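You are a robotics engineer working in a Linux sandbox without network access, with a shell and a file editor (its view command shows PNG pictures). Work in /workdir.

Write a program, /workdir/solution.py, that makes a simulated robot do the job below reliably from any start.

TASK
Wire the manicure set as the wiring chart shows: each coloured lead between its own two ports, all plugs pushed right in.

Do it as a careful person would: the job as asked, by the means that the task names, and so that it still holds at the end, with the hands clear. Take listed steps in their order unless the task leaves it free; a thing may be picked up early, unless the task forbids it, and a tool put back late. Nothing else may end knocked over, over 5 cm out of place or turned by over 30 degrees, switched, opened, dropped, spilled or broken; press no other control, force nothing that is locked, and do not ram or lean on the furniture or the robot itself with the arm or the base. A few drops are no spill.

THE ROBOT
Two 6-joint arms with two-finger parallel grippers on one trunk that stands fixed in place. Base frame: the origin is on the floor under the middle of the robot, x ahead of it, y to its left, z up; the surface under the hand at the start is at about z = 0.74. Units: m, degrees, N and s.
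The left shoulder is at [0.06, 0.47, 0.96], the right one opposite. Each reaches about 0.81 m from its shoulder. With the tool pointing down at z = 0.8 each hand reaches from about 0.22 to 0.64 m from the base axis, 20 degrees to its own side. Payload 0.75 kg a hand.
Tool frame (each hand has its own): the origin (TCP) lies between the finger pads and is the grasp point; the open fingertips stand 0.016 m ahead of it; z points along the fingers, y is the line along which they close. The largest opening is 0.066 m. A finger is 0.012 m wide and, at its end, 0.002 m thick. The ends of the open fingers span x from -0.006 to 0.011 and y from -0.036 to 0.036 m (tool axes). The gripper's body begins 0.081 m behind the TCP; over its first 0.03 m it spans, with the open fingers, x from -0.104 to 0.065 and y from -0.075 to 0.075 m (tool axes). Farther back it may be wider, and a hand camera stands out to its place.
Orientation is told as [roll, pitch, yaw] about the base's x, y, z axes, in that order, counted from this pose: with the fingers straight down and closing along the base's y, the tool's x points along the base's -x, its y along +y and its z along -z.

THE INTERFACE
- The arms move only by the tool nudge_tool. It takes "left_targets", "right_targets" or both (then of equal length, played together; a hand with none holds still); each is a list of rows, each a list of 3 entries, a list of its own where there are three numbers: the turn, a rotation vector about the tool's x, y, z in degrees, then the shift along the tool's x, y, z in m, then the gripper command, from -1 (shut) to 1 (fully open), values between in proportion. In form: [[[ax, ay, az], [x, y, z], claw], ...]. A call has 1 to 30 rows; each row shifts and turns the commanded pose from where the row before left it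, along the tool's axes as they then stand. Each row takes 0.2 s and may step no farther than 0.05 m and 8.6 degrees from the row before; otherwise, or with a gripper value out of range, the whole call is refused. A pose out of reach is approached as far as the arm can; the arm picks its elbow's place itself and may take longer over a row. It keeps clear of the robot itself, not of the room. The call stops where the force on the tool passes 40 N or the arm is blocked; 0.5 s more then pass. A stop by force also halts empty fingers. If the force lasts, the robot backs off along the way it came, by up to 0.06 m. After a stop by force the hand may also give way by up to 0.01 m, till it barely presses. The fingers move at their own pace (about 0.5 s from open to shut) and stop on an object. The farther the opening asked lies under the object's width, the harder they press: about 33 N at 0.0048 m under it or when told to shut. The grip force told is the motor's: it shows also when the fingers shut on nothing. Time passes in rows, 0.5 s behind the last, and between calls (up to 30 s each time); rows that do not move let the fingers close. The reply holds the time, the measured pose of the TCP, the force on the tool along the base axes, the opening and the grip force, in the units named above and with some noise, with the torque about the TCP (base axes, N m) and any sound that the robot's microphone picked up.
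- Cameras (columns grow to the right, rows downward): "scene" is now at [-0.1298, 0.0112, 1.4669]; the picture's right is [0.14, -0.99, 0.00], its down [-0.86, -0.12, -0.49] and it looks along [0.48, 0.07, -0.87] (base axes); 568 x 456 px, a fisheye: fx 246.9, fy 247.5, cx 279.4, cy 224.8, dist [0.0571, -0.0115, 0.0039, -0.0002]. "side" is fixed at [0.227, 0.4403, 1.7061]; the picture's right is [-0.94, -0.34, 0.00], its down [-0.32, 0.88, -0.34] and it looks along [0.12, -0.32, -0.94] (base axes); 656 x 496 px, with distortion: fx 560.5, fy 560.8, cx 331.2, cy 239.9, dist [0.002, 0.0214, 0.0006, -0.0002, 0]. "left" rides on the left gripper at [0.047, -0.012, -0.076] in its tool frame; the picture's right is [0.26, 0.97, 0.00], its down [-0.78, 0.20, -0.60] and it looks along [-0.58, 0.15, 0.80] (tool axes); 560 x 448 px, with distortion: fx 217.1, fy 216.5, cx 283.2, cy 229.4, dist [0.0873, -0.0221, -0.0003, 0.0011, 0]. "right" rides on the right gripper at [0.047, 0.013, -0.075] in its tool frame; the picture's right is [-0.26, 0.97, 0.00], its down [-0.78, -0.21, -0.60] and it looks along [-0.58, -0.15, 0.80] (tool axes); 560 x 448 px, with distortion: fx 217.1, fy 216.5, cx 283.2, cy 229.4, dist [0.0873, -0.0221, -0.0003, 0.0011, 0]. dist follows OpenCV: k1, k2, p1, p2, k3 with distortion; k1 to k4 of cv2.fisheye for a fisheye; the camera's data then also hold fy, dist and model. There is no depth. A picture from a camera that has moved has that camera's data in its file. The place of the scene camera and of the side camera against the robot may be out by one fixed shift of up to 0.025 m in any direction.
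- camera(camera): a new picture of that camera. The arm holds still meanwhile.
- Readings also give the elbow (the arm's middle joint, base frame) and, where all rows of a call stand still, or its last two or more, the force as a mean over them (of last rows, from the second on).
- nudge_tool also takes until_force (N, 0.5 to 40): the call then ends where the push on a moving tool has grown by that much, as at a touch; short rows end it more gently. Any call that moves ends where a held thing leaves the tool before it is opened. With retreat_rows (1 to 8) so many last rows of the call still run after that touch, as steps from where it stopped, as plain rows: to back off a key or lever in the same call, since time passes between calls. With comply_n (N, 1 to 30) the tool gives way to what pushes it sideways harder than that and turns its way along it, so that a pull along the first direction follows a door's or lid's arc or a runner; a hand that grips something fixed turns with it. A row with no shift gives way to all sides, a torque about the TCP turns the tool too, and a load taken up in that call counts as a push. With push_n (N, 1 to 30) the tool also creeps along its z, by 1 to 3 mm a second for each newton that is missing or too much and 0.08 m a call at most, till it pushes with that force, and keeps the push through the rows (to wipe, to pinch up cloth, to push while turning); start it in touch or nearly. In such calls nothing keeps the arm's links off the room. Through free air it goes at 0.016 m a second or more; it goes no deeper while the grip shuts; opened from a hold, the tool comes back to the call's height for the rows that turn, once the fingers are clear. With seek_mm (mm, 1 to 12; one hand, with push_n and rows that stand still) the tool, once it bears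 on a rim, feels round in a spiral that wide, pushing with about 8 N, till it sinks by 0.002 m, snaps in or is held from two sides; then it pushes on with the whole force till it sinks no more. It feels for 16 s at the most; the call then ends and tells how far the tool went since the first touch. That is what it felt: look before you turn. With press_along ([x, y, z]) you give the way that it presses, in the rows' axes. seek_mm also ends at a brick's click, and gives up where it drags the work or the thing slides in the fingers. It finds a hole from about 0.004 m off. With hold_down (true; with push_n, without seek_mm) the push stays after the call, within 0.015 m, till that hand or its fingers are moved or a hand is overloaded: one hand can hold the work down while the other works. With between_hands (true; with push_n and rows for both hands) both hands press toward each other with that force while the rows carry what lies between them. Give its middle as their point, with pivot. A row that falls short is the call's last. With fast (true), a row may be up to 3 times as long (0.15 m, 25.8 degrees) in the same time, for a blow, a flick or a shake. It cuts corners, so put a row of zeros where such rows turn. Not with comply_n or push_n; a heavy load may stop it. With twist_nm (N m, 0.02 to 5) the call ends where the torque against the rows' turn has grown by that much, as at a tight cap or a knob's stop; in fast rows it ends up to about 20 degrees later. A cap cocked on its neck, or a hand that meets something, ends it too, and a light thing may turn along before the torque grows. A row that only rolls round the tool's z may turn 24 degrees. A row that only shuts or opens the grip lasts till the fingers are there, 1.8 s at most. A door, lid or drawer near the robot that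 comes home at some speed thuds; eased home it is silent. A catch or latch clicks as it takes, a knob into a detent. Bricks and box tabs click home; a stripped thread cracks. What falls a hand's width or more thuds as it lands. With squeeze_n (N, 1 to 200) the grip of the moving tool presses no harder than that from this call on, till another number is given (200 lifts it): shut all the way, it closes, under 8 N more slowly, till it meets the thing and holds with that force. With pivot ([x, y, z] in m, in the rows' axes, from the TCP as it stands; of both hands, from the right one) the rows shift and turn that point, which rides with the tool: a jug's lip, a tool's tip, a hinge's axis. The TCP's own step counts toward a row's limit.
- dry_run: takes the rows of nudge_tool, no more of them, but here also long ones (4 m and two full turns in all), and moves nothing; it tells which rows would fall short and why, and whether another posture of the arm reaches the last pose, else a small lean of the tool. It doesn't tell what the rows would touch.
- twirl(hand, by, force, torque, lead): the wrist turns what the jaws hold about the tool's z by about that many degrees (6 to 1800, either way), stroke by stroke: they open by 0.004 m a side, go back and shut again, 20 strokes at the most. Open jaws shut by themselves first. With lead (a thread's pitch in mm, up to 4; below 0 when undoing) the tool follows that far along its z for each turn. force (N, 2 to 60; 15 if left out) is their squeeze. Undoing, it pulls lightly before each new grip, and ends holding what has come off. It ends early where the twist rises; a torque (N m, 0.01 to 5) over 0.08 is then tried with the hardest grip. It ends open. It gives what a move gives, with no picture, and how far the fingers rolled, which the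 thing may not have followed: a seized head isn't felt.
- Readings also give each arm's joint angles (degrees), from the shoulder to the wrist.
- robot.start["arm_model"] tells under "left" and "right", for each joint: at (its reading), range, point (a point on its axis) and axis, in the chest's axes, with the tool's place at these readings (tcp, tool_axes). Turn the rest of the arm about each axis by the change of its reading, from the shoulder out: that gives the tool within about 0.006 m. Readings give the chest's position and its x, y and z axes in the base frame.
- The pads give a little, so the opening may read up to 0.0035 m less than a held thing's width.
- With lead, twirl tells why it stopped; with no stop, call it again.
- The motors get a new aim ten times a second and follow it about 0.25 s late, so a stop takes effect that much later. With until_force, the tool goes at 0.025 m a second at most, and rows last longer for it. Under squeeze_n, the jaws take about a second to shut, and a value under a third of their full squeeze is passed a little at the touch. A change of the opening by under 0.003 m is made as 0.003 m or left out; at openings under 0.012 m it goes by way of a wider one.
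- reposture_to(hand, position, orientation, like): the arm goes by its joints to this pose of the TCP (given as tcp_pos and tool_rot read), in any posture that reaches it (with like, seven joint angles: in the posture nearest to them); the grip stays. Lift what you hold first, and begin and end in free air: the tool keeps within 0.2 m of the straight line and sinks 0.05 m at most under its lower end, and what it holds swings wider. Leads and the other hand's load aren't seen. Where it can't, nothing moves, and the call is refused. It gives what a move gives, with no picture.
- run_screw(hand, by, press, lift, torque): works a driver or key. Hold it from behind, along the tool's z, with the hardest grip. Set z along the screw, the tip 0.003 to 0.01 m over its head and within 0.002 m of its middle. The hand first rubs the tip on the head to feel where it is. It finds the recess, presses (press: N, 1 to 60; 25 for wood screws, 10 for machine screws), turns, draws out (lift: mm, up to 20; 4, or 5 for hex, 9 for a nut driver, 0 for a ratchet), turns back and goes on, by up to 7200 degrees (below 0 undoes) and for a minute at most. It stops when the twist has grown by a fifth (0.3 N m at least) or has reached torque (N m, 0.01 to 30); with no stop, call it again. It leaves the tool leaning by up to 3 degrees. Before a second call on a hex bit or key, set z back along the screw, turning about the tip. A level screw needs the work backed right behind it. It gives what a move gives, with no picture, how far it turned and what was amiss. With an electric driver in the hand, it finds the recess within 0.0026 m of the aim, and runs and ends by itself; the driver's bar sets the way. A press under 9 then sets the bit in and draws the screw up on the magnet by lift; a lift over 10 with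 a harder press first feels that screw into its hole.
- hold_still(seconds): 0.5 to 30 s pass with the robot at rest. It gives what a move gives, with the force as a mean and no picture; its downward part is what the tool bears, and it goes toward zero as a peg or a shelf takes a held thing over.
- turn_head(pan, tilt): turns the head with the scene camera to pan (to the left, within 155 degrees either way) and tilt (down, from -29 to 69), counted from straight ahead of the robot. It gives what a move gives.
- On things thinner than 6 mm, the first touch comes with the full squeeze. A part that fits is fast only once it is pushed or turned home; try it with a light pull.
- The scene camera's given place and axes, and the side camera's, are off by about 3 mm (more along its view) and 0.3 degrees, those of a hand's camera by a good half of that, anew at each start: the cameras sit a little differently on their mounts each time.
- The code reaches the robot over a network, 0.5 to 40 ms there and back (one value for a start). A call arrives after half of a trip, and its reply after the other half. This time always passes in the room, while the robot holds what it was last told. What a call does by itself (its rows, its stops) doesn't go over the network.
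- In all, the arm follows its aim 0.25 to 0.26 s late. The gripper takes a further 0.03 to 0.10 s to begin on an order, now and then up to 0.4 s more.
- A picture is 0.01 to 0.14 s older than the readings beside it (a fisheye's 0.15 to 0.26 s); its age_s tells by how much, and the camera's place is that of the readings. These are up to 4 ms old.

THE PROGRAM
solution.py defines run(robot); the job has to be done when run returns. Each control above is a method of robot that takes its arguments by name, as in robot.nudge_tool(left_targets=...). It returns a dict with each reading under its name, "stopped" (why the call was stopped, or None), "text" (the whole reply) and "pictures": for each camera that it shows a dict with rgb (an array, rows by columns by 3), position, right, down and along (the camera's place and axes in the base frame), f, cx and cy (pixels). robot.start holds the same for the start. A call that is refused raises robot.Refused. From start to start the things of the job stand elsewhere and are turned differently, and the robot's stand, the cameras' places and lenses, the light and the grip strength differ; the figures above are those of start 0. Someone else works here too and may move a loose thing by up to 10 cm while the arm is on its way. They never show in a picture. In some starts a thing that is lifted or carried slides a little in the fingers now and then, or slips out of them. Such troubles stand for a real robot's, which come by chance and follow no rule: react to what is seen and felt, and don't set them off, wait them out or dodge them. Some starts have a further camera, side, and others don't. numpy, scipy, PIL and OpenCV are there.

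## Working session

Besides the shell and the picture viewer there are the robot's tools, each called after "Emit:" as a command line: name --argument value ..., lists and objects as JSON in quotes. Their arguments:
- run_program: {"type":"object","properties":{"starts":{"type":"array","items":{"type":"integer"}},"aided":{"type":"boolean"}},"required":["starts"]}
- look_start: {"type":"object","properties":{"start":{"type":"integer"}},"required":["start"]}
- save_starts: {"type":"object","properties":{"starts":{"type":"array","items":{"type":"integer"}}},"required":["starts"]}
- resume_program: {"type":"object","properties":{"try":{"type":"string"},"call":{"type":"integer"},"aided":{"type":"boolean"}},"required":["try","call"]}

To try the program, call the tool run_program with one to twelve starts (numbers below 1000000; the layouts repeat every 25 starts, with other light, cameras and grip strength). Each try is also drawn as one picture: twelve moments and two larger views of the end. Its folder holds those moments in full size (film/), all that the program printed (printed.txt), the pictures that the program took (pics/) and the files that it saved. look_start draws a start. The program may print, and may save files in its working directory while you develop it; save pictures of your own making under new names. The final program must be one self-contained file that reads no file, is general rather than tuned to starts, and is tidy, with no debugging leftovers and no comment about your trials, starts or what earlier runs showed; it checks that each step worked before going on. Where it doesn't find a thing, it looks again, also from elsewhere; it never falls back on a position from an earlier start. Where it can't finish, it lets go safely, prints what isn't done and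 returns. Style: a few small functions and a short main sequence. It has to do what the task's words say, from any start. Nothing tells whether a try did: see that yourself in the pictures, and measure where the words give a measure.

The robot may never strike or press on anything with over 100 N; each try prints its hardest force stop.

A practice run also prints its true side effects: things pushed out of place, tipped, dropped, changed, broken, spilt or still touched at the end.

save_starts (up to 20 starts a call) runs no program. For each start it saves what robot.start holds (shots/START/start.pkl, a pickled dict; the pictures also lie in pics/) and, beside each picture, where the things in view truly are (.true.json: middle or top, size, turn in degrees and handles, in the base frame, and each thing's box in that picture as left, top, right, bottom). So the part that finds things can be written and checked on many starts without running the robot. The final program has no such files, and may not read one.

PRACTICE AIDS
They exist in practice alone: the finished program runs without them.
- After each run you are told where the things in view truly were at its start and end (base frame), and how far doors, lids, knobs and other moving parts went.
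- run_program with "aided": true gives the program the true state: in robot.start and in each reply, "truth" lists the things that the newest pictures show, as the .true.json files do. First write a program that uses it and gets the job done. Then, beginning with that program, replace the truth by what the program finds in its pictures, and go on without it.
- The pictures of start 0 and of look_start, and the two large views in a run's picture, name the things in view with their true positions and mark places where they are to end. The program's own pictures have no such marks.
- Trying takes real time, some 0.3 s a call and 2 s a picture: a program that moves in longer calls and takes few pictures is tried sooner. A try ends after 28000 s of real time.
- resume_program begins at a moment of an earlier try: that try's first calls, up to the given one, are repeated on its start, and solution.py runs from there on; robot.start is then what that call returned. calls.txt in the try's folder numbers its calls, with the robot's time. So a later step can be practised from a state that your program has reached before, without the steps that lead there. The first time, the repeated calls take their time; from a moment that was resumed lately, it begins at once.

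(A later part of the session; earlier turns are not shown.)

```bash
cd /workdir; ls; wc -l src/*.py; python brief.py 028 | head -120
```

```text
all25.py
brief.py
dev_cam.py
dev_err.py
dev_fit.py
dev_fit2.py
dev_fit3.py
dev_head.py
dev_inject.py
dev_kin.py
dev_load.py
dev_tail.py
dev_tmpl.py
dev_tmpl2.py
ed.py
exp.py
exp_cal.py
exp_ins.py
exp_seek.py
fitlag.py
lagplot.py
lib.py
lib0.py
marks.pkl
mk.sh
mki.sh
mv.py
o1.txt
o2.txt
pics
rep.py
rows.pkl
runs
scn.pkl
shots
show.py
sight16.pkl
solution.py
src
src_v1
src_v2
src_v3
src_v4
src_v5
src_v6
start0
t1.py
t10.py
t11.py
t12.py
t13.py
t14.py
t15.py
t16.py
t17.py
t18.py
t19.py
t2.py
t20.py
t21.py
t22.py
t23.py
t24.py
t25.py
t26.py
t3.py
t4.py
t5.py
t6.py
t7.py
t8.py
t9.py
tmpl.pkl
tmpl2.pkl
tmpl3.pkl
top.py
top2.py
top3.py
top4.py
v
views.pkl
views4.pkl
views5.pkl
zoom.py
  106 src/a_head.py
  156 src/b_face.py
  132 src/c_plug.py
  152 src/d_arm.py
   90 src/e_scene.py
  120 src/f_plan.py
   42 src/f_trim.py
  162 src/g_take.py
  172 src/h_plug_in.py
  157 src/i_main.py
 1289 total
== 028_start14

1 blue call 119 pic 40 | l18(1.7) r10 e99 w38 lined TT push 3 stops 1    snap  None 9.8
4 red call 363 pic 112 | l18(1.0) r-20 e74 w31 lined TFT push 9 stops 1    snap  None 9.8
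5 red call 462 pic 141 | r30(-2.8) r10 e70 w36 lined T push 4 stops 1    snap  None 10.0 10.2 10.0 9.4 9.4 9.6 10.1 9.9 10.0
== 028_start23

5 red call 388 pic 122 | r18(-0.6) r0 e81 w41 lined T push 2 stops 0    snap  None 9.9 10.0 9.7 9.6 10.1 9.3 9.9 10.0 9.6
== 028_start35

7 green call 243 pic 75 | l12(-0.7) r18(-2.5) r0 e95 w34 lined TT push 7 stops 5    snap  None 9.8
5 red call 453 pic 135 | r18(-2.8) r10 e63 w41 lined TT push 7 stops 1    snap  None 10.2 10.0 10.9 9.2 9.6 10.0 10.4 9.9 9.9
== 028_start40

5 red call 394 pic 124 | r18(-2.4) r10 e77 w38 lined T push 2 stops 2    snap  None 9.8 10.0 10.5 9.2 9.6 8.8 10.0 10.1 9.7
== 028_start42

5 red call 395 pic 122 | r24(-4.3) r20 e60 w35 lined T push 2 stops 3    snap  None 9.9 9.4 10.5 9.6 10.0 10.0 9.7 10.8 9.6
== 028_start47

1 blue call 113 pic 38 | l18(0.3) r10 e93 w39 lined FT push 2 stops 0    snap  None 9.7
7 green call 247 pic 80 | l12(0.9) r18(1.3) r10 e77 w39 lined T push 2 stops 0    snap  None 9.6
5 red call 420 pic 130 | r18(-1.3) r30 e53 w34 lined TT push 9 stops 8   further snap  None 8.7 9.7 9.8 9.7 9.7 9.2 9.9 9.7 10.7 9.7
== 028_start57

0 yellow call 167 pic 55 | l12(2.9) r10 e90 w43 lined T push 5 stops 0    snap  None 9.9
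5 red call 401 pic 124 | r18(-0.9) r40 e47 w40 lined TT push 9 stops 14      None Trouble: the red plug sits badly in the fingers pic 146
5 red call 489 pic 148 | l30(1.4) r-20 e50 w36 lined T push 2 stops 2    snap  None 10.1 10.0 10.1 9.3 9.4 9.6 9.7 10.3 9.6
== 028_start66

5 red call 391 pic 121 | r18(-2.1) r20 e67 w36 lined T push 2 stops 3    snap  None 10.5 10.1 10.6 9.7 9.5 9.8 10.4 10.7 9.6
```

```bash
cd /workdir; cat src/a_head.py src/b_face.py src/c_plug.py
```

```text
"""Wires the manicure set: finds each lead's plugs, carries them to their ports and pushes them home."""
from collections import Counter
from contextlib import suppress
from functools import lru_cache
from itertools import product

import cv2
import numpy as np
from scipy.optimize import least_squares
from scipy.spatial.transform import Rotation

TABLE = 0.74
UP = np.array([0.0, 0.0, 1.0])
TOOL_DOWN = np.diag([-1.0, 1.0, -1.0])


class Trouble(Exception):
    """A step did not work."""


# ---------------------------------------------------------------- geometry

def unit(v):
    return v / np.linalg.norm(v, axis=-1, keepdims=True)


def turn(vector):
    return Rotation.from_rotvec(vector).as_matrix()


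def turn_of(matrix):
    return Rotation.from_matrix(matrix).as_rotvec()


def heading(yaw):
    return np.array([np.cos(yaw), np.sin(yaw), 0.0])


def yaw_of(v):
    return np.arctan2(v[1], v[0])


def pose(axes, origin):
    matrix = np.eye(4)
    matrix[:3, :3], matrix[:3, 3] = axes, origin
    return matrix


def carry(matrix, points):
    return np.asarray(points) @ matrix[:3, :3].T + matrix[:3, 3]


def moved(matrix, step):
    """The pose shifted by step[:3] and turned by step[3:], both in its own axes."""
    return matrix @ pose(turn(step[3:]), step[:3])


def shifted(matrix, offset):
    return pose(matrix[:3, :3], matrix[:3, 3] + offset)


def distance(one, other):
    return np.linalg.norm(one[:3, 3] - other[:3, 3])


def step_between(start, end):
    relative = np.linalg.inv(start) @ end
    return np.r_[relative[:3, 3], turn_of(relative[:3, :3])]


class View:
    """One picture with its lens, its camera's pose, and the colour casts that this camera has shown so far."""

    def __init__(self, picture, casts=None):
        self.rgb, self.casts = picture["rgb"], [] if casts is None else casts
        self.grey = self.rgb[..., 1].astype(np.float32)
        axes = np.array([picture["right"], picture["down"], picture["along"]]).T
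        self.pose = pose(Rotation.from_matrix(axes).as_matrix(), picture["position"])
        self.focal = np.array([picture["f"], picture.get("fy", picture["f"])])
        self.centre = np.array([picture["cx"], picture["cy"]])
        self.dist = np.array(picture.get("dist", np.zeros(5)), float)
        self.fisheye = picture.get("model") == "fisheye"
        self.free = np.ones(self.grey.shape, np.uint8)

    def pixels(self, points):
        """Pixels of points given in the camera's own axes."""
        depth = np.maximum(points[..., 2], 1e-4)
        x, y, d = points[..., 0] / depth, points[..., 1] / depth, self.dist
        if self.fisheye:
            radius = np.hypot(x, y) + 1e-12
            a = np.arctan(radius)
            k = a * (1 + d[0] * a ** 2 + d[1] * a ** 4 + d[2] * a ** 6 + d[3] * a ** 8) / radius
            return np.stack([x * k, y * k], -1) * self.focal + self.centre
        r2 = np.minimum(x * x + y * y, 3.5)
        k = 1 + d[0] * r2 + d[1] * r2 ** 2 + d[4] * r2 ** 3
        bent = [x * k + 2 * d[2] * x * y + d[3] * (r2 + 2 * x * x), y * k + d[2] * (r2 + 2 * y * y) + 2 * d[3] * x * y]
        return np.stack(bent, -1) * self.focal + self.centre

    def project(self, points):
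        return self.pixels(carry(np.linalg.inv(self.pose), points))

    def sample(self, image, points):
        """The image's values at a grid of points given in the base frame."""
        at = self.project(points).astype(np.float32)
        return cv2.remap(image, at[..., 0], at[..., 1], cv2.INTER_LINEAR)


# ---------------------------------------------------------------- the units' front faces
# Face axes: to the right, up, and out towards the robot, from the middle of the lower edge.

PORT_HEIGHT, RING_RADIUS, HOLE_RADIUS = 0.036, 0.009, 0.0035
# Lettering in mm: baseline, height, and where one letter gives way to the next, counted from the word's middle.
WORDS = {
    "POWER": (53.4, 9.0, [-23.4, -15.4, -6.1, 6.4, 14.5, 23.3]),
    "MOTOR": (53.3, 9.2, [-23.6, -13.4, -3.3, 4.2, 14.3, 23.7]),
    "FAN": (50.6, 13.6, [-18.0, -8.6, 5.2, 17.9]),
    "LAMP": (51.6, 12.1, [-23.1, -13.8, -1.3, 12.1, 23.5]),
    "DRILL": (51.8, 11.4, [-23.4, -12.0, -0.3, 3.9, 14.1, 23.9]),
    "NAIL LAMP": (3.0, 13.6, [-30.9, -23.2, -14.9, -11.2, -3.8, -1.3, 4.4, 12.7, 22.6, 30.6]),
    "DUST EXTRACTOR": (3.2, 12.7, [-49.5, -41.5, -33.5, -26.3, -19.7, -16.1, -10.3, -2.8, 3.8, 11.4, 18.9, 26.9, 33.0, 41.5, 49.4]),
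    "POWER HUB": (3.5, 12.7, [-34.2, -27.1, -19.0, -7.7, -1.5, 6.3, 9.7, 17.9, 26.4, 34.5]),
    "DRILL CONTROL": (3.1, 12.8, [-43.7, -35.6, -27.8, -24.2, -17.7, -10.9, -8.9, -0.9, 7.5, 15.2, 21.9, 29.3, 37.8, 44.5]),
    "HANDPIECE DOCK": (5.4, 9.2, [-35.8, -30.0, -24.1, -18.7, -12.5, -7.1, -4.7, -0.3, 5.7, 10.3, 12.6, 18.5, 24.3, 30.1, 35.6]),
}
STROKE = {"label": 0.14, "name": 0.115}
GAP = {"label": 0.13, "name": 0.125}
# The ports from left to right, as the chart has them too: unit, label, place along the face.
PORTS = [("NAIL LAMP", "POWER", 0.05), ("DUST EXTRACTOR", "POWER", 0.035),
         ("POWER HUB", "FAN", -0.06), ("POWER HUB", "LAMP", 0.0), ("POWER HUB", "DRILL", 0.06),
         ("DRILL CONTROL", "POWER", -0.04), ("DRILL CONTROL", "MOTOR", 0.04), ("HANDPIECE DOCK", "MOTOR", 0.0)]
DARK_INK = ("NAIL LAMP", "DUST EXTRACTOR")
CELL = 0.0005


@lru_cache(None)
def glyph(letter, stroke):
    """A letter's ink, 100 pixels each way, with a blank border."""
    ink = np.zeros((200, 200), np.uint8)
    cv2.putText(ink, letter, (25, 160), cv2.FONT_HERSHEY_SIMPLEX, 4, 255, round(110 * stroke))
    x, y, w, h = cv2.boundingRect(ink) if ink.any() else (0, 0, 1, 1)
    return np.pad(cv2.resize(ink[y:y + h, x:x + w], (100, 100)), 1).astype(np.float32) / 255


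def word_ink(text, kind, u, v, blur):
    """The blurred ink of a word on a regular grid of places, in mm."""
    baseline, height, edges = WORDS[text]
    fine_u, fine_v = np.meshgrid(np.arange(u.min() - 6, u.max() + 6, 0.125), np.arange(v.min() - 6, v.max() + 6, 0.125))
    ink, gap = 0, GAP[kind] * height
    for letter, left, right in zip(text, edges, edges[1:]):
        across = (fine_u - left - gap / 2) / (right - left - gap) * 100 + 0.5
        down = (baseline + height - fine_v) / height * 100 + 0.5
        ink = ink + cv2.remap(glyph(letter, STROKE[kind]), np.float32(across), np.float32(down), cv2.INTER_LINEAR)
    return cv2.GaussianBlur(ink, (0, 0), blur * 8)[48::4, 48::4][:u.shape[0], :u.shape[1]]


@lru_cache(None)
def face_marks(name, blur):
    """Each word and ring of a face as a grid of points with its blurred layers of ink."""
    marks, labels = [], [(label, place) for owner, label, place in PORTS if owner == name]
    for text, place in labels + [(name, 0.0)]:
        baseline, height, edges = WORDS[text]
        u, v = np.meshgrid(np.arange(edges[0] - 1.5, edges[-1] + 1.5, 0.5), baseline + np.arange(-1.5, height + 2, 0.5))
        ink = word_ink(text, "name" if text == name else "label", u, v, blur)
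        marks.append((np.stack([u / 1e3 + place, v / 1e3, 0 * u], -1), [-ink if name in DARK_INK else ink]))
    for _, place in labels:
        u, v = np.meshgrid(*[np.arange(-0.012, 0.0121, CELL)] * 2)
        hole, ring = (1 / (1 + np.exp((np.hypot(u, v) - r) * 1700 / blur)) for r in (HOLE_RADIUS, RING_RADIUS))
        marks.append((np.stack([u + place, v + PORT_HEIGHT, 0 * u], -1), [-hole, ring]))
    return marks


def mark_equations(view, face, points, layers, blur):
    """Normal equations for the face's pose from one mark, and how well the mark matches."""
    world = carry(face, points)
    seen = view.sample(view.free * np.float32(1), world) > 0.99
    grey = view.sample(view.grey, world)
    if blur > 0.7:
        sigma = np.sqrt(blur ** 2 - 0.7 ** 2) / (1e3 * CELL)
        grey = cv2.GaussianBlur(grey * seen, (0, 0), sigma) / (cv2.GaussianBlur(np.float32(seen), (0, 0), sigma) + 1e-6)
    if seen.sum() < 150 or layers[0][seen].std() + layers[-1][seen].std() < 0.12:
        return None
    spots, grey = points[seen], grey[seen]
    offset = (spots[:, :2] - spots[:, :2].mean(0)) * 100
    shading = np.c_[np.ones(len(spots)), offset, offset[:, 0] ** 2]
    basis = np.c_[np.array([layer[seen] for layer in layers]).T, shading]
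    fit = np.linalg.lstsq(basis, grey, rcond=None)[0]
    residual = grey - basis @ fit
    unexplained = grey - shading @ np.linalg.lstsq(shading, grey, rcond=None)[0]
    match = np.sqrt(max(0, 1 - residual.var() / (unexplained.var() + 1))) * (fit[0] > 0 or len(layers) > 1)
    dv, du = (slope[seen] / CELL for slope in np.gradient(sum(a * layer for a, layer in zip(fit, layers))))
    sight = spots - carry(np.linalg.inv(face), view.pose[:3, 3])
    slope = np.c_[du, dv, -(du * sight[:, 0] + dv * sight[:, 1]) / sight[:, 2]]
    jacobian = -np.c_[slope, np.cross(spots, slope)]
    jacobian -= basis @ np.linalg.lstsq(basis, jacobian, rcond=None)[0]
    noise = residual.var() + 1
    weight = match ** 4 / (1 + residual ** 2 / (4 * noise)) / (noise * 25 * blur ** 2)
    return jacobian.T * weight @ jacobian, jacobian.T * weight @ residual, match, seen.sum()


def align_face(view, name, face, prior, stiffness, blurs=(2.5, 2.5, 2.5, 1.5, 1.5, 1.5, 0.8, 0.8, 0.8, 0.8)):
    """Refines a face's pose in one picture. Gives the pose, its information, the match and the area seen."""
    for blur in blurs:
        parts = [mark_equations(view, face, *mark, blur) for mark in face_marks(name, blur)]
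        parts = [part for part in parts if part]
        if not parts:
            return face, stiffness, 0.0, 0.0
        information = stiffness + sum(part[0] for part in parts)
        pull = sum(part[1] for part in parts) + stiffness @ step_between(face, prior)
        face = moved(face, np.linalg.solve(information, pull))
    area = sum(part[3] for part in parts)
    return face, information, sum(part[2] * part[3] for part in parts) / area, area * CELL ** 2


def detail(image, seen):
    """The strokes in a picture of 1 mm cells, without its shading."""
    fine, coarse = (cv2.GaussianBlur(image * seen, (0, 0), s) / (cv2.GaussianBlur(seen, (0, 0), s) + 1e-6) for s in (0.9, 3))
    return np.float32((fine - coarse) * seen)


@lru_cache(None)
def face_template(name):
    ink, support = np.zeros((2, 70, 201), np.float32)
    for points, layers in face_marks(name, 0.8):
        columns, rows = (np.round(points[..., :2] * 1e3).astype(int) + [100, 0]).T
        ink[rows, columns] = (layers[0] + sum(layers[1:]) * (0.0 if name in DARK_INK else 0.8)).T
        support[rows, columns] = 1
    return detail(ink, support), support


def face_guesses(view, name, guess, reach, twist):
    """The best places for a face round a guess, by correlation at several depths and slants."""
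    ink, support = face_template(name)
    margin, found = round(reach * 1e3), []
    u, v = np.meshgrid(np.arange(-100 - margin, 101 + margin), np.arange(-margin, 70 + margin))
    grid, eye = np.stack([u, v, 0 * u], -1) / 1e3, carry(np.linalg.inv(guess), view.pose[:3, 3])
    pivot = pose(np.eye(3), [np.clip(eye[0], -0.06, 0.06), PORT_HEIGHT, 0])
    slants = np.arange(-twist, twist + 0.01, 0.05)
    for depth, yaw, roll in product(np.linspace(-reach, reach, 2 * round(reach / 0.01) + 1) * 0.8, slants, slants):
        plane = moved(guess @ pivot, np.r_[depth * unit(eye - pivot[:3, 3]), 0, yaw, roll]) @ np.linalg.inv(pivot)
        at = view.project(carry(plane, grid[::5, ::5])).astype(np.float32)
        at = cv2.remap(at, np.float32(u - u[0, 0]) / 5, np.float32(v - v[0, 0]) / 5, cv2.INTER_LINEAR, borderValue=(-999, -999))
        seen = cv2.remap(view.free, at, None, cv2.INTER_NEAREST).astype(np.float32)
        strokes = detail(np.log(cv2.remap(view.grey, at, None, cv2.INTER_LINEAR) + 10), seen)
        strokes /= np.sqrt(cv2.GaussianBlur(strokes ** 2, (0, 0), 4) + 0.03 ** 2)
        agreement, own, other = (cv2.matchTemplate(a, b, cv2.TM_CCORR)
                                 for a, b in ((strokes, ink), (seen, ink ** 2), (strokes ** 2, support)))
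        score = agreement / np.sqrt((own + 2) * (other + 50)) * np.maximum(own, 0) ** 0.15
        _, best, _, (column, row) = cv2.minMaxLoc(score)
        found.append((best, moved(plane, np.r_[column - margin, row - margin, 0, 0, 0, 0] / 1e3)))
    return [face for _, face in sorted(found, key=lambda item: -item[0])]


def find_face(view, name, guess, reach, twist=0.05):
    """A face's pose in one picture and its match, from a guess that may be out by reach."""
    stiffness = np.diag(1 / np.array([reach, reach, reach, 0.05, twist + 0.02, twist + 0.02]) ** 2)
    best = guess, 0.0, 0.0
    for start in face_guesses(view, name, guess, reach, twist)[:3]:
        face, _, match, area = align_face(view, name, start, guess, stiffness, (1.5, 1.5, 1.5, 0.8, 0.8, 0.8))
        best = max(best, (face, match, area), key=lambda fit: fit[1])
        if match > 0.8:
            break
    return best


# ---------------------------------------------------------------- colours and plugs
# Plug axes: x towards the pin, from the middle of the body.

WOOD = np.array([0.25, -0.38])
# Log red/green and log blue/green, counted from the wood's.
CHROMA = {"yellow": (-0.03, -0.7), "green": (-0.65, -0.25), "red": (0.85, 0.25), "blue": (-0.55, 0.72),
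          "pink": (0.13, 0.33), "purple": (0.15, 0.72), "neutral": (-0.2, 0.33), "wood": (0.0, 0.0)}
LEADS = {"yellow": (0.3, 0.7, -1), "green": (-0.8, 1, -0.2), "red": (1, -1, 0), "blue": (-1, 0, 1)}
PLUG_RADIUS, BODY_END, PIN_TIP = 0.007, 0.014, 0.024
MAP_CELL = 0.002
PLUG_PARTS = [[(BODY_END, 0.0068), (0.0, 0.0069), (-BODY_END, 0.0069)], [(-BODY_END, 0.00395), (-0.025, 0.00255)]]


@lru_cache(4)
def chroma(view):
    smooth = np.log(cv2.GaussianBlur(np.float32(view.rgb), (0, 0), 0.6) + 4)
    ratios = np.float32(smooth[..., ::2] - smooth[..., 1:2] - WOOD)
    x, y = np.mgrid[0.3:0.52:0.004, -0.35:0.65:0.004]
    table = view.sample(np.dstack([ratios, view.grey * view.free]), np.dstack([x, y, 0 * x + TABLE])).reshape(-1, 3)
    wood = table[(np.linalg.norm(table[:, :2], axis=1) < 0.45) & (table[:, 2] > 60), :2]
    if len(wood) > 100:
        view.casts.append(np.median(wood, axis=0))
    return ratios - np.median(view.casts, axis=0) if view.casts else ratios


@lru_cache(8)
def tint(view, colour):
    """How much each pixel has of a lead's colour, from 0 to 1."""
    base, slack = ("neutral", 0.45) if colour == "blue" and not view.fisheye else ("wood", 0.2)
    way, offset = np.subtract(CHROMA[colour], CHROMA[base]), chroma(view) - CHROMA[base]
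    along = offset @ way / (way @ way)
    aside = np.abs(offset @ unit(np.array([-way[1], way[0]])))
    fitting = np.clip(3 - 2 * aside / (0.08 + slack * np.abs(along)), 0, 1)
    return np.float32(np.clip((along - 0.2) / 0.6, 0, 1) * fitting * np.clip(view.rgb.max(-1) / 15 - 1, 0, 1))


def hide_leads(view):
    """Masks the leads in a picture, but not their dim reflections."""
    bright = view.rgb.max(-1)
    for coloured in (tint(view, colour) > 0.6 for colour in LEADS):
        if coloured.any():
            coloured &= bright > 0.45 * np.median(bright[coloured])
            view.free[cv2.dilate(cv2.erode(np.uint8(coloured), np.ones((2, 2))), np.ones((5, 5))) > 0] = 0


def plug_outline(view, plug):
    """Points on the plug's outline in its own axes, and the outward directions in the picture."""
    points, normals, angles = [], [], np.linspace(0, 2 * np.pi, 36, endpoint=False)
    for part in PLUG_PARTS:
        rims = np.concatenate([np.c_[x + 0 * angles, r * np.cos(angles), r * np.sin(angles)] for x, r in part])
        flat = view.project(carry(plug, rims))
        hull = cv2.convexHull(np.float32(flat), returnPoints=False)[:, 0]
        hull = np.r_[hull, hull[0]]
        run = np.r_[0, np.cumsum(np.linalg.norm(np.diff(flat[hull], axis=0), axis=1))]
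        spaced = np.linspace(0, run[-1], 80 if len(part) > 2 else 40, endpoint=False)
        points.append(np.stack([np.interp(spaced, run, c) for c in rims[hull].T], -1))
        line = view.project(carry(plug, points[-1]))
        normals.append(unit(np.roll(line, -1, 0) - np.roll(line, 1, 0))[:, ::-1] * [1, -1])
    return np.concatenate(points), np.concatenate(normals)


def colour_edges(view, colour, places, normals, reach):
    """How far out from each place the lead's colour ends, in pixels, and whether it does so clearly."""
    steps = np.arange(-reach - 3, reach + 3.1, 0.5)
    at = np.float32(places[:, None] + normals[:, None] * steps[:, None])
    contrast = cv2.GaussianBlur(np.float32(view.rgb @ np.array(LEADS[colour], float)), (0, 0), 0.7)
    contrast, share = (cv2.remap(image, at[..., 0], at[..., 1], cv2.INTER_LINEAR) for image in (contrast, tint(view, colour)))
    fall = contrast[:, 5:-7] - contrast[:, 7:-5]
    clear = (share[:, 2:-10] > 0.45) & (share[:, 12:] < 0.4) & (fall > 2)
    best = np.clip(np.argmax(fall * clear, axis=1), 1, fall.shape[1] - 2)
    before, peak, after = (fall[np.arange(len(best)), best + i] for i in (-1, 0, 1))
    fraction = np.clip((before - after) / np.minimum(2 * (before + after - 2 * peak), -1e-3), -1, 1)
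    return steps[6 + best] + fraction / 2, clear[np.arange(len(best)), best] & (peak >= np.maximum(before, after))


def fit_plug(view, colour, prior, spread, hidden=None):
    """Refines a plug's pose in one picture. Gives the pose and the share of its outline that was found."""
    plug = prior
    for reach in (9, 9, 6, 4, 3, 2, 2, 2):
        points, normals = plug_outline(view, plug)
        places = view.project(carry(plug, points))
        offsets, clear = colour_edges(view, colour, places, normals, reach)
        if hidden:
            clear &= ~hidden(points)
        nudged = [view.project(carry(moved(plug, step), points)) for step in np.eye(6) * 1e-5]
        jacobian = ((np.array(nudged) - places) * normals).sum(-1).T / 1e-5
        weight = clear / (1 + (offsets / (0.25 * reach)) ** 2) / (0.5 * reach) ** 2
        stiffness = np.diag(1 / np.asarray(spread) ** 2)
        pull = jacobian.T * weight @ offsets + stiffness @ step_between(plug, prior)
        plug = moved(plug, np.linalg.solve(jacobian.T * weight @ jacobian + stiffness, pull))
    return plug, np.mean(clear & (np.abs(offsets) < 1))


def table_grid(middle, reach):
    x, y = np.meshgrid(*[np.arange(m - r, m + r, MAP_CELL) for m, r in zip(middle, reach)], indexing="ij")
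    return np.stack([x, y, 0 * x + middle[2]], -1)


def correlate(image, pattern):
    return cv2.filter2D(np.float32(image), -1, np.float32(pattern), borderType=cv2.BORDER_CONSTANT)


@lru_cache(None)
def plug_patterns():
    """For each heading, what a lying plug looks like from above: a coloured body and tail with bare sides."""
    x, y = np.mgrid[-20:21, -20:21] * MAP_CELL
    patterns = {}
    for yaw in np.radians(np.arange(-180, 180, 7.5)):
        along, across = x * np.cos(yaw) + y * np.sin(yaw), np.abs(y * np.cos(yaw) - x * np.sin(yaw))
        body = (np.abs(along) < BODY_END) & (np.abs(across - 0.004) < 0.0022)
        tail = (np.abs(along + 0.025) < 0.011) & (across < 0.0025)
        nose = (np.abs(along - 0.026) < 0.006) & (across < 0.007)
        sides = (np.abs(along + 0.005) < 0.028) & (across < 0.016) & (across > np.where(along < -0.02, 0.006, 0.01))
        parts = zip((body, tail, nose, sides), (0.85, 0.2, -0.4, -0.7))
        patterns[yaw] = cv2.GaussianBlur(np.float32(sum(weight * part / part.sum() for part, weight in parts)), (0, 0), 0.6)
    return patterns


def lying_plugs(view, colour, middle, reach):
    """Plugs of a colour on the table round a place, as (score, pose), the clearest first."""
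    grid = table_grid(middle, np.add(reach, 0.04))
    share = view.sample(tint(view, colour) * view.free, grid)
    scores = np.array([correlate(share, pattern) for pattern in plug_patterns().values()])
    best, found = scores.max(0) * (np.abs(grid - middle)[..., :2] <= reach).all(-1), []
    while best.max() > 0.3:
        at = np.unravel_index(best.argmax(), best.shape)
        yaw = list(plug_patterns())[scores[:, at[0], at[1]].argmax()]
        found.append((best[at], pose(turn(UP * yaw), grid[at])))
        best[np.linalg.norm(grid - grid[at] + 0.008 * heading(yaw), axis=-1) < 0.03] = 0
    return found
```

```bash
cd /workdir; cat src/d_arm.py src/e_scene.py src/f_plan.py src/f_trim.py
```

```text
# ---------------------------------------------------------------- the arms

JOINTS = [0, 1, 3, 4, 5, 6]
# A joint rests behind its command by its sag, and by its friction against the way that it last moved.
SAG = np.radians([0.0, -0.35, 0.07, 0.0, 0.0, 0.0])
FRICTION = np.radians([0.17, 1.15, 0.56, 0.15, 0.26, 0.17])
STIFFNESS = np.array([250.0, 270.0, 255.0, 115.0, 260.0, 100.0])
OPEN, AJAR, NARROW, SHUT = 1.0, 0.0, -0.34, -1.0
# Where the right hand's fingers stand in its picture, round a plug and wide open. The left hand's is the mirror image.
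FINGERS = {0.0126: [[(381, 448), (291, 186), (293, 172), (420, 190), (495, 193), (560, 240), (900, 448)],
                    [(268, 448), (274, 243), (266, 183), (160, 257), (20, 305), (0, 380), (0, 448)]],
           0.066: [[(503, 448), (350, 183), (350, 153), (560, 155), (640, 155), (720, 160), (900, 448)],
                   [(185, 448), (226, 214), (213, 189), (55, 266), (-110, 305), (-130, 380), (0, 448)]]}
# A held plug shows how far the camera sits to one side; the fingers move by this many pixels for each metre of that.
FINGER_PIXELS = 3300


def tool_axes(yaw, tilt, roll):
    """The fingers lean forward by tilt along the heading yaw, and roll about that heading."""
    return Rotation.from_euler("ZXY", [yaw, roll, -tilt]).as_matrix() @ TOOL_DOWN


class Arm:
    """An arm that truly stands off by a shift, with a bias in each joint. Only told and aim are as the robot has them."""

    def __init__(self, robot, side):
        model = robot.start["arm_model"][side]
        chest = np.array(robot.start["chest position"])
        self.robot, self.side, self.sign = robot, side, 1 if side == "left" else -1
        self.zero = np.radians(model["at"])[JOINTS]
        self.limits = np.radians(model["range"])[JOINTS].T
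        self.points = np.array(model["point"])[JOINTS] + chest
        self.axes = unit(np.array(model["axis"])[JOINTS])
        self.tool = pose(turn(turn_of(np.array(model["tool_axes"]).T)), model["tcp"] + chest)
        self.shift, self.bias, self.way, self.claw = np.zeros(3), np.zeros(6), np.zeros(6), OPEN
        self.read(robot.start)
        self.aim, self.held, self.origin, self.misses, self.casts = self.told, np.eye(4), None, Counter(), []
        self.eye = carry(np.linalg.inv(self.told), robot.start["pictures"][side]["position"])

    def read(self, reply):
        axes = Rotation.from_euler("xyz", reply[self.side + "_tool_rot"], degrees=True).as_matrix() @ TOOL_DOWN
        self.reply, self.told = reply, pose(axes, reply[self.side + "_tcp_pos"])
        readings = np.radians(reply[self.side + "_joint angles"])[JOINTS]
        self.joints = self.solve(shifted(self.told, self.shift), readings)[0] + self.bias
        self.pose = self.forward(self.joints)[0]
        self.opening = reply[self.side + "_opening"]

    def holds_plug(self):
        return self.claw == SHUT and 0.01 < self.opening < 0.0138

    def forward(self, joints):
        """The tool's pose and Jacobian at these joint angles."""
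        link, axes, points = pose(np.eye(3), self.shift), [], []
        for axis, point, spin in zip(self.axes, self.points, turn(self.axes * (joints - self.zero)[:, None])):
            axes.append(link[:3, :3] @ axis)
            points.append(carry(link, point))
            link = link @ pose(spin, point - spin @ point)
        tool = link @ self.tool
        return tool, np.c_[np.cross(axes, tool[:3, 3] - points), axes].T

    def as_told(self, joints):
        return shifted(self.forward(joints - self.bias)[0], -self.shift)

    def solve(self, target, joints):
        """The joint angles for a pose, starting from the given ones, and whether they reach it."""
        for _ in range(40):
            tool, jacobian = self.forward(joints)
            error = np.r_[target[:3, 3] - tool[:3, 3], turn_of(target[:3, :3] @ tool[:3, :3].T)]
            if np.abs(error).max() < 1e-5:
                return joints, True
            step = np.linalg.solve(jacobian.T @ jacobian + 1e-5 * np.eye(6), jacobian.T @ error)
            joints = joints + step / max(1, np.abs(step).max() / 0.4)
        return joints, False

    def posture(self, target):
        """The joint angles for a pose with the elbow up and the wrist bent down, or None."""
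        azimuth = yaw_of(target[:3, 3] - 0.15 * target[:3, 2] - self.points[1])
        spin = (azimuth - yaw_of(np.cross(target[:3, 1], UP)) + np.pi) % (2 * np.pi) - np.pi
        joints, reached = self.solve(target, np.array([-self.sign * azimuth, 0.5, 1.5, 0.0, 0.8, -self.sign * spin]))
        within = ((joints > self.limits[0] + 0.05) & (joints < self.limits[1] - 0.05)).all()
        return joints if reached and within and joints[4] > 0.15 else None

    def send(self, commands, **options):
        """Commands a run of joint angles. Tells whether it ran to its end."""
        rows, last = [], self.aim
        for joints in commands:
            aim = self.as_told(joints)
            step = step_between(last, aim)
            count = int(max(np.linalg.norm(step[:3]) / 0.045, np.linalg.norm(step[3:]) / 0.14)) + 1
            for share in np.arange(count, 0, -1):
                step = step_between(last, aim) / share
                rows.append([np.degrees(step[3:]).round(5).tolist(), step[:3].round(7).tolist(), self.claw])
                last = moved(last, step)
        for first in range(0, len(rows), 30):
            self.read(self.robot.nudge_tool(**{self.side + "_targets": rows[first:first + 30]}, **options))
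            if self.reply["stopped"] or "out of reach" in self.reply["text"]:
                self.aim, self.way = self.told, np.zeros(6)
                return False
        self.aim = last
        return True

    def lag(self):
        return SAG + self.way * FRICTION

    def go(self, *targets, pace=0.025):
        """Moves through the targets in straight lines, allowing for each joint's sag and friction."""
        joints, here, commands = self.joints, self.pose, []
        for target in targets:
            first, end = joints, self.posture(target) if joints[4] > 0 else None
            end = self.solve(target, joints)[0] if end is None else end
            count = int(max(distance(target, here) / pace, np.abs(end - first).max() / (4 * pace))) + 1
            for share in np.arange(1, count + 1) / count:
                between = first + share * (end - first)
                place = here[:3, 3] + share * (target[:3, 3] - here[:3, 3])
                wanted = self.solve(pose(self.forward(between)[0][:3, :3], place), between)[0]
                joints, self.way = wanted, np.where(np.abs(wanted - joints) > 0.001, np.sign(wanted - joints), self.way)
                commands.append(joints + self.lag())
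            here = target
        return self.send(commands)

    def right_wrist(self):
        """Turns the forearm back over if the wrist has come to be bent the other way."""
        joints = self.posture(self.pose)
        if self.joints[4] < 0 and joints is not None:
            self.read(self.robot.reposture_to(hand=self.side, like=np.insert(np.degrees(joints), 2, 0).tolist(),
                                              position=self.reply[self.side + "_tcp_pos"], orientation=self.reply[self.side + "_tool_rot"]))
            self.aim, self.way = self.told, np.zeros(6)

    def creep(self, target):
        """Moves slowly through free air, and learns from where the arm stops what its command truly is."""
        if self.go(target, pace=0.01):
            self.aim = moved(self.aim, 0.7 * step_between(self.aim, self.as_told(self.joints + self.lag())))

    def grip(self, claw):
        """Stops pressing on whatever the hand touches, and moves the fingers."""
        self.claw, self.way = claw, np.zeros(6)
        if not self.send([self.joints + self.lag()] * 3):
            self.send([self.joints] * 2)

    def look(self):
        return self.mask(View(self.robot.camera(camera=self.side)["pictures"][self.side], self.casts))

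    def mask(self, view):
        view.pose = self.pose @ np.linalg.inv(self.told) @ view.pose
        (near, narrow), (far, wide) = FINGERS.items()
        for outline in narrow + (self.opening - near) / (far - near) * np.subtract(wide, narrow):
            outline[:, 0] = view.centre[0] - self.sign * (outline[:, 0] - view.centre[0]) + FINGER_PIXELS * self.held[1, 3]
            cv2.fillPoly(view.free, [np.int32(outline)], 0)
        return view



# ---------------------------------------------------------------- the overview

# Width, height, and the colour of the front: its chroma and its log brightness against the wood.
UNITS = {"NAIL LAMP": (0.19, 0.152, (-0.14, 0.25, 0.2)), "DUST EXTRACTOR": (0.17, 0.087, (0.14, 0.33, -0.2)),
         "POWER HUB": (0.19, 0.086, (-0.01, 0.08, -1.2)), "DRILL CONTROL": (0.15, 0.101, (0.06, 0.58, -0.8)),
         "HANDPIECE DOCK": (0.08, 0.076, (-0.15, 0.27, -0.28))}
FOOT = 0.004
HEAD_POSES = [(5, 52), (15, 44), (-5, 58)]
# Where the chart draws the ports, from the first to the last.
CHART_PLACES = np.array([0, 0.272, 0.433, 0.522, 0.607, 0.744, 0.854, 1])
# How each ink on the chart departs from the paper, in log red/green and log blue/green.
INKS = {"yellow": (0.065, -0.22), "green": (-0.085, -0.14), "red": (0.25, -0.03), "blue": (-0.055, 0.1)}


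def find_units(view):
    """The rough pose of each unit's face that shows, from left to right, from where its colour begins behind the bare wood."""
    grid = table_grid(np.array([0.54, 0.15, TABLE]), (0.2, 0.7))
    bright = np.log(view.sample(view.grey, grid) + 4)
    colours = np.dstack([view.sample(chroma(view), grid), bright - np.median(bright[:40, 150:-150])])
    kinds = np.array([(0, 0, -0.1)] + [colour for _, _, colour in UNITS.values()])
    nearest = np.linalg.norm((colours[:, :, None] - kinds) * [1, 1, 0.3], axis=-1).argmin(-1)
    x, y = np.mgrid[-60:61, -60:61] * MAP_CELL
    faces, vacant = {}, np.ones(nearest.shape, bool)
    for kind, (name, (width, _, _)) in enumerate(UNITS.items(), 1):
        best, own = 1.2, cv2.morphologyEx(np.uint8(nearest == kind), cv2.MORPH_OPEN, np.ones((1, 5)))
        own = cv2.morphologyEx(own, cv2.MORPH_CLOSE, np.ones((1, 21)))
        for yaw in np.radians(np.arange(-24, 25, 3)):
            behind, beside = x * np.cos(yaw) + y * np.sin(yaw), np.abs(y * np.cos(yaw) - x * np.sin(yaw)) - width / 2
            front, wood = ((np.abs(behind - side * 0.012) < 0.012) & (beside < 0) for side in (1, -1))
            flanks = (np.abs(behind - 0.006) < 0.006) & (np.abs(beside - 0.007) < 0.007)
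            score = (correlate(own, front / front.sum() - 0.5 * flanks / flanks.sum())
                     + correlate(nearest == 0, wood / wood.sum())) * vacant
            if score.max() > best:
                best, place = score.max(), grid.reshape(-1, 3)[score.argmax()]
                faces[name] = pose(np.c_[-heading(yaw + np.pi / 2), UP, -heading(yaw)], place + FOOT * UP)
        if name in faces:
            vacant &= grid[..., 1] < faces[name][1, 3] - width / 2
    return faces


def overview(robot, faces, attempt):
    """A picture of the scene, from another head pose at each attempt. Sets the faces of the units that show in it."""
    pan, tilt = HEAD_POSES[attempt % len(HEAD_POSES)]
    robot.turn_head(pan=pan, tilt=tilt)
    view = View(robot.camera(camera="scene")["pictures"]["scene"])
    faces.update(find_units(view))
    return view


def read_chart(view, faces):
    """The lead's colour for each port, from the upright strokes on the chart behind the hub, or None."""
    left, up = np.meshgrid(np.arange(0.35, -0.35, -0.002), np.arange(0.08, 0.32, 0.002))
    sheet = view.sample(np.float32(view.rgb), faces["POWER HUB"][:3, 3] + np.dstack([0.2 + up / 4, left, up]))
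    sheet = np.log(cv2.blur(sheet, (1, 13)) + 4)
    ink, inks = sheet - cv2.morphologyEx(sheet, cv2.MORPH_CLOSE, np.ones((1, 21))), np.array(list(INKS.values()))
    along = cv2.blur(ink[..., ::2] - ink[..., 1:2], (3, 1)) @ unit(inks).T
    kind = along.argmax(-1)
    combs = np.array([np.rint(first + CHART_PLACES * width) for width in range(120, 190) for first in range(350 - width)], int)
    strokes = np.clip(along.max(-1) / np.linalg.norm(inks, axis=1)[kind], 0, 1.5)[:, combs]
    row, comb = np.unravel_index(strokes.prod(-1).argmax(), strokes.shape[:2])
    wiring = [list(INKS)[index] for index in kind[row, combs[comb]]]
    return wiring if strokes[row, comb].min() > 0.25 and all(wiring.count(colour) == 2 for colour in INKS) else None


def in_front(plug, faces):
    places = [(carry(np.linalg.inv(face), plug[:3, 3]), UNITS[name][0]) for name, face in faces.items()]
    return all(out > 0.008 or abs(across) > width / 2 + 0.025 for (across, _, out), width in places)


def loose_plugs(view, faces, colour):
    """The plugs of a colour that seem to lie in front of the units, the likeliest first."""
    found = lying_plugs(view, colour, np.array([0.42, 0.05, TABLE + PLUG_RADIUS]), (0.24, 0.7))
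    return [plug for _, plug in found if in_front(plug, faces)]


def first_distinct(plugs, count):
    """The first few of these sightings that are not of one plug, from left to right."""
    kept = []
    for plug in plugs:
        if all(distance(plug, other) > 0.032 for other in kept):
            kept.append(plug)
    return sorted(kept[:count], key=lambda plug: -plug[1, 3])


def clutter(view, spot, colours):
    """How much of the table round a plug's place is covered by these leads."""
    x, y = np.mgrid[-0.04:0.04:MAP_CELL, -0.024:0.024:MAP_CELL]
    return sum(view.sample(tint(view, colour), carry(spot, np.dstack([x, y, 0 * x]))).mean() for colour in colours)


# ---------------------------------------------------------------- choosing an arm and a way to hold it

PAD = np.array([0.0025, 0.0, 0.0112])
HOLD_AT, PIN_LENGTH = -0.004, PIN_TIP - BODY_END
TILTS = np.radians([12, 18, 24, 30])
RELAY_STRAIN = 4
# Corners of the fingers, the gripper's body, its camera and its bracket, in the tool's axes.
HAND = np.array([(x, side * y, z) for side in (1, -1) for x, y, z in [
    (-0.026, 0.045, -0.044), (0.03, 0.045, -0.044), (-0.03, 0.075, -0.081), (0.03, 0.075, -0.081),
    (0.07, 0.03, -0.06), (-0.065, 0.03, -0.09), (-0.104, 0.03, -0.09), (-0.104, 0.03, -0.125)]])


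def planned_grip(tilt):
    """Where a well-held plug sits, in the tool's axes."""
    axes = tool_axes(0, tilt, 0).T
    return pose(axes, PAD - HOLD_AT * axes[:, 0])


def hand_for(plug, roll, grip):
    return moved(plug, np.r_[0, 0, 0, roll, 0, 0]) @ np.linalg.inv(grip)


def socket(face, place, gap):
    """The pose of a plug whose pin is still gap away from a port."""
    tip = carry(face, [place, PORT_HEIGHT, 0]) + gap * unit(face[:3, 2] * [1, 1, 0])
    return pose(np.c_[-face[:3, 2], -face[:3, 0], face[:3, 1]], tip + PIN_TIP * face[:3, 2])


def spot_before(faces, port, aside, gap):
    """The pose of a plug that lies on the table before a port, so far to its right."""
    name, _, place = port
    spot = socket(faces[name], place, gap)
    return shifted(spot, [0, -aside, TABLE + PLUG_RADIUS - spot[2, 3]])


def pin_offset(face, place, plug):
    """Where the pin's tip is from the port: to the right, up and out."""
    return carry(np.linalg.inv(face) @ plug, [PIN_TIP, 0, 0]) - [place, PORT_HEIGHT, 0]


def clearance(hand, faces):
    points = carry(hand, HAND)
    room = points[:, 2].min() - TABLE - 0.015
    for name, face in faces.items():
        width, height, _ = UNITS[name]
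        across, up, out = carry(np.linalg.inv(face), points).T
        room = min(room, np.max([np.abs(across) - width / 2, up + FOOT - height, out], axis=0).min())
    return room


def strain(arm, hand, faces, bend):
    """How awkward a pose is: the elbow straighter than bend, the wrist nearly straight, the hand near something."""
    joints = arm.posture(hand)
    if joints is None or joints[2] < 0.7:
        return np.inf
    shortfall = np.array([bend - joints[2], 0.45 - joints[4], 0.006 - clearance(hand, faces)])
    return (np.maximum(shortfall / [0.3, 0.12, 0.005], 0) ** 2).sum()


def roll_at_port(arm, faces, port, grip):
    """The least strain of plugging in with this grip, and the roll that gives it."""
    name, _, place = port
    return min((sum(strain(arm, hand_for(socket(faces[name], place, gap), roll, grip), faces, bend)
                    for gap, bend in ((0.05, 1.0), (-PIN_LENGTH, 1.5))) + (roll / 0.7) ** 2, roll)
               for roll in -arm.sign * np.radians(np.arange(-10, 41, 10)))


def drawn_back(arm, plug):
    """The way up from a lying plug, slanted so that the joints keep their direction as the hand comes down."""
    return UP - 0.25 * unit((plug[:3, 3] - arm.points[1]) * [1, 1, 0]) - 0.15 * plug[:3, 0]


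def roll_at_table(arm, faces, plug, tilt):
    """The least strain of taking a lying plug with this tilt, and the roll that gives it."""
    hands = {roll: hand_for(plug, roll, planned_grip(tilt)) for roll in np.radians([0, -7, 7, -14, 14, -21, 21])}
    return min((max(strain(arm, shifted(hand, height * drawn_back(arm, plug)), faces, 0.9) for height in (0, 0.06))
                + (roll / 0.12) ** 2, roll) for roll, hand in hands.items())


def easiest(ways, what):
    """The (arm, tilt) of the least strain."""
    way = min(ways, key=ways.get)
    if ways[way] > 40:
        raise Trouble(f"the {what} is out of reach")
    return way


def ways_to_port(arms, faces, port):
    """The strain of plugging in, for each (arm, tilt)."""
    return {(arm, tilt): roll_at_port(arm, faces, port, planned_grip(tilt))[0] + ((tilt - 0.33) / 0.2) ** 2 + 4 * arm.misses[port]
            for arm, tilt in product(arms, TILTS)}


def ways_to_plug(arms, faces, plug):
    """The strain of taking a lying plug, for each (arm, tilt)."""
    return {(arm, tilt): roll_at_table(arm, faces, plug, tilt)[0] + ((tilt - 0.25) / 0.5) ** 2
            for arm, tilt in product(arms, [*np.radians([-12, 0]), *TILTS])}


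def route(arms, faces, to_port, plug):
    """The (arm, tilt) that takes a plug and the one that plugs it in. Where they differ, it is laid down between."""
    to_plug = ways_to_plug(arms, faces, plug)
    direct = {way: to_port[way] + to_plug[way] for way in to_port}
    taker, plugger = easiest(to_plug, "plug"), easiest(to_port, "port")
    if min(direct.values()) < to_plug[taker] + to_port[plugger] + RELAY_STRAIN:
        return (min(direct, key=direct.get),) * 2
    return taker, plugger


def free_spot(view, faces, port, ways, aside, leeway):
    """A place on the table about so far to the right of a port, clear of leads, that all these ways reach."""
    def trouble(choice):
        spot = spot_before(faces, port, aside + choice[0] * leeway, choice[1])
        reach = sum(roll_at_table(arm, faces, spot, tilt)[0] for arm, tilt in ways)
        return reach + 40 * clutter(view, spot, LEADS) + choice[0] ** 2 + (choice[1] / 0.12) ** 2

    share, gap = min(product(np.linspace(-1.25, 1.25, 11), (0.05, 0.08, 0.11, 0.14)), key=trouble)
    return spot_before(faces, port, aside + share * leeway, gap)


# ---------------------------------------------------------------- learning how the joints are misread

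# Where the hand stands before a face (to the right, up, out) and how it is held (yaw, tilt, roll), for the left arm.
SURVEY = [((0.0, 0.11, 0.11), (0, 15, 0)), ((-0.05, 0.09, 0.09), (-20, 15, 0)), ((0.0, 0.08, 0.07), (0, 20, -25)),
          ((0.05, 0.09, 0.1), (20, 15, 0)), ((0.0, 0.09, 0.16), (0, 32, 0))]
# How far off the joints, the arm's place and the face's heading are likely to be.
TRIM_SPREAD = np.r_[np.radians([0.6, 0.6, 0.7, 4, 4, 4]), 0.03, 0.03, 0.007, 0.06]


def trim(arm, sightings, rough):
    """Sets the arm's bias and shift so that its sightings of a face agree with the overview. Gives the face."""
    def misfits(x):
        face = moved(rough, [0, 0, 0, 0, x[9], 0])
        steps = [step_between(face, shifted(arm.forward(joints + x[:6])[0], x[6:9] - arm.shift) @ seen) for joints, seen in sightings]
        return np.r_[(steps / np.repeat([0.001, 0.01], 3)).ravel(), x / TRIM_SPREAD]

    x = least_squares(misfits, np.zeros(10), loss="soft_l1", x_scale=0.01).x
    arm.bias, arm.shift = x[:6], x[6:9]
    arm.read(arm.reply)
    return moved(rough, [0, 0, 0, 0, x[9], 0])


def calibrate(arm, faces, name):
    """Looks at one face from several sides. Tells whether it was made out often enough."""
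    face, sightings = faces[name], []
    for place, angles in SURVEY:
        yaw, tilt, roll = np.radians(angles) * [arm.sign, 1, arm.sign]
        hand = pose(tool_axes(yaw_of(-face[:3, 2]) + yaw, tilt, roll), carry(face, np.multiply(place, [arm.sign, 1, 1])))
        if strain(arm, hand, faces, 0.8) > 4:
            continue
        arm.go(hand, pace=0.04)
        view = arm.look()
        hide_leads(view)
        for reach, twist in ((0.03, 0.05), (0.07, 0.25)):
            found, match, area = find_face(view, name, face, reach, twist)
            if match > 0.8 and area > 0.001:
                sightings.append((arm.joints - arm.bias, np.linalg.inv(arm.pose) @ found))
                face = trim(arm, sightings, faces[name])
                break
    return len(sightings) > 2
```

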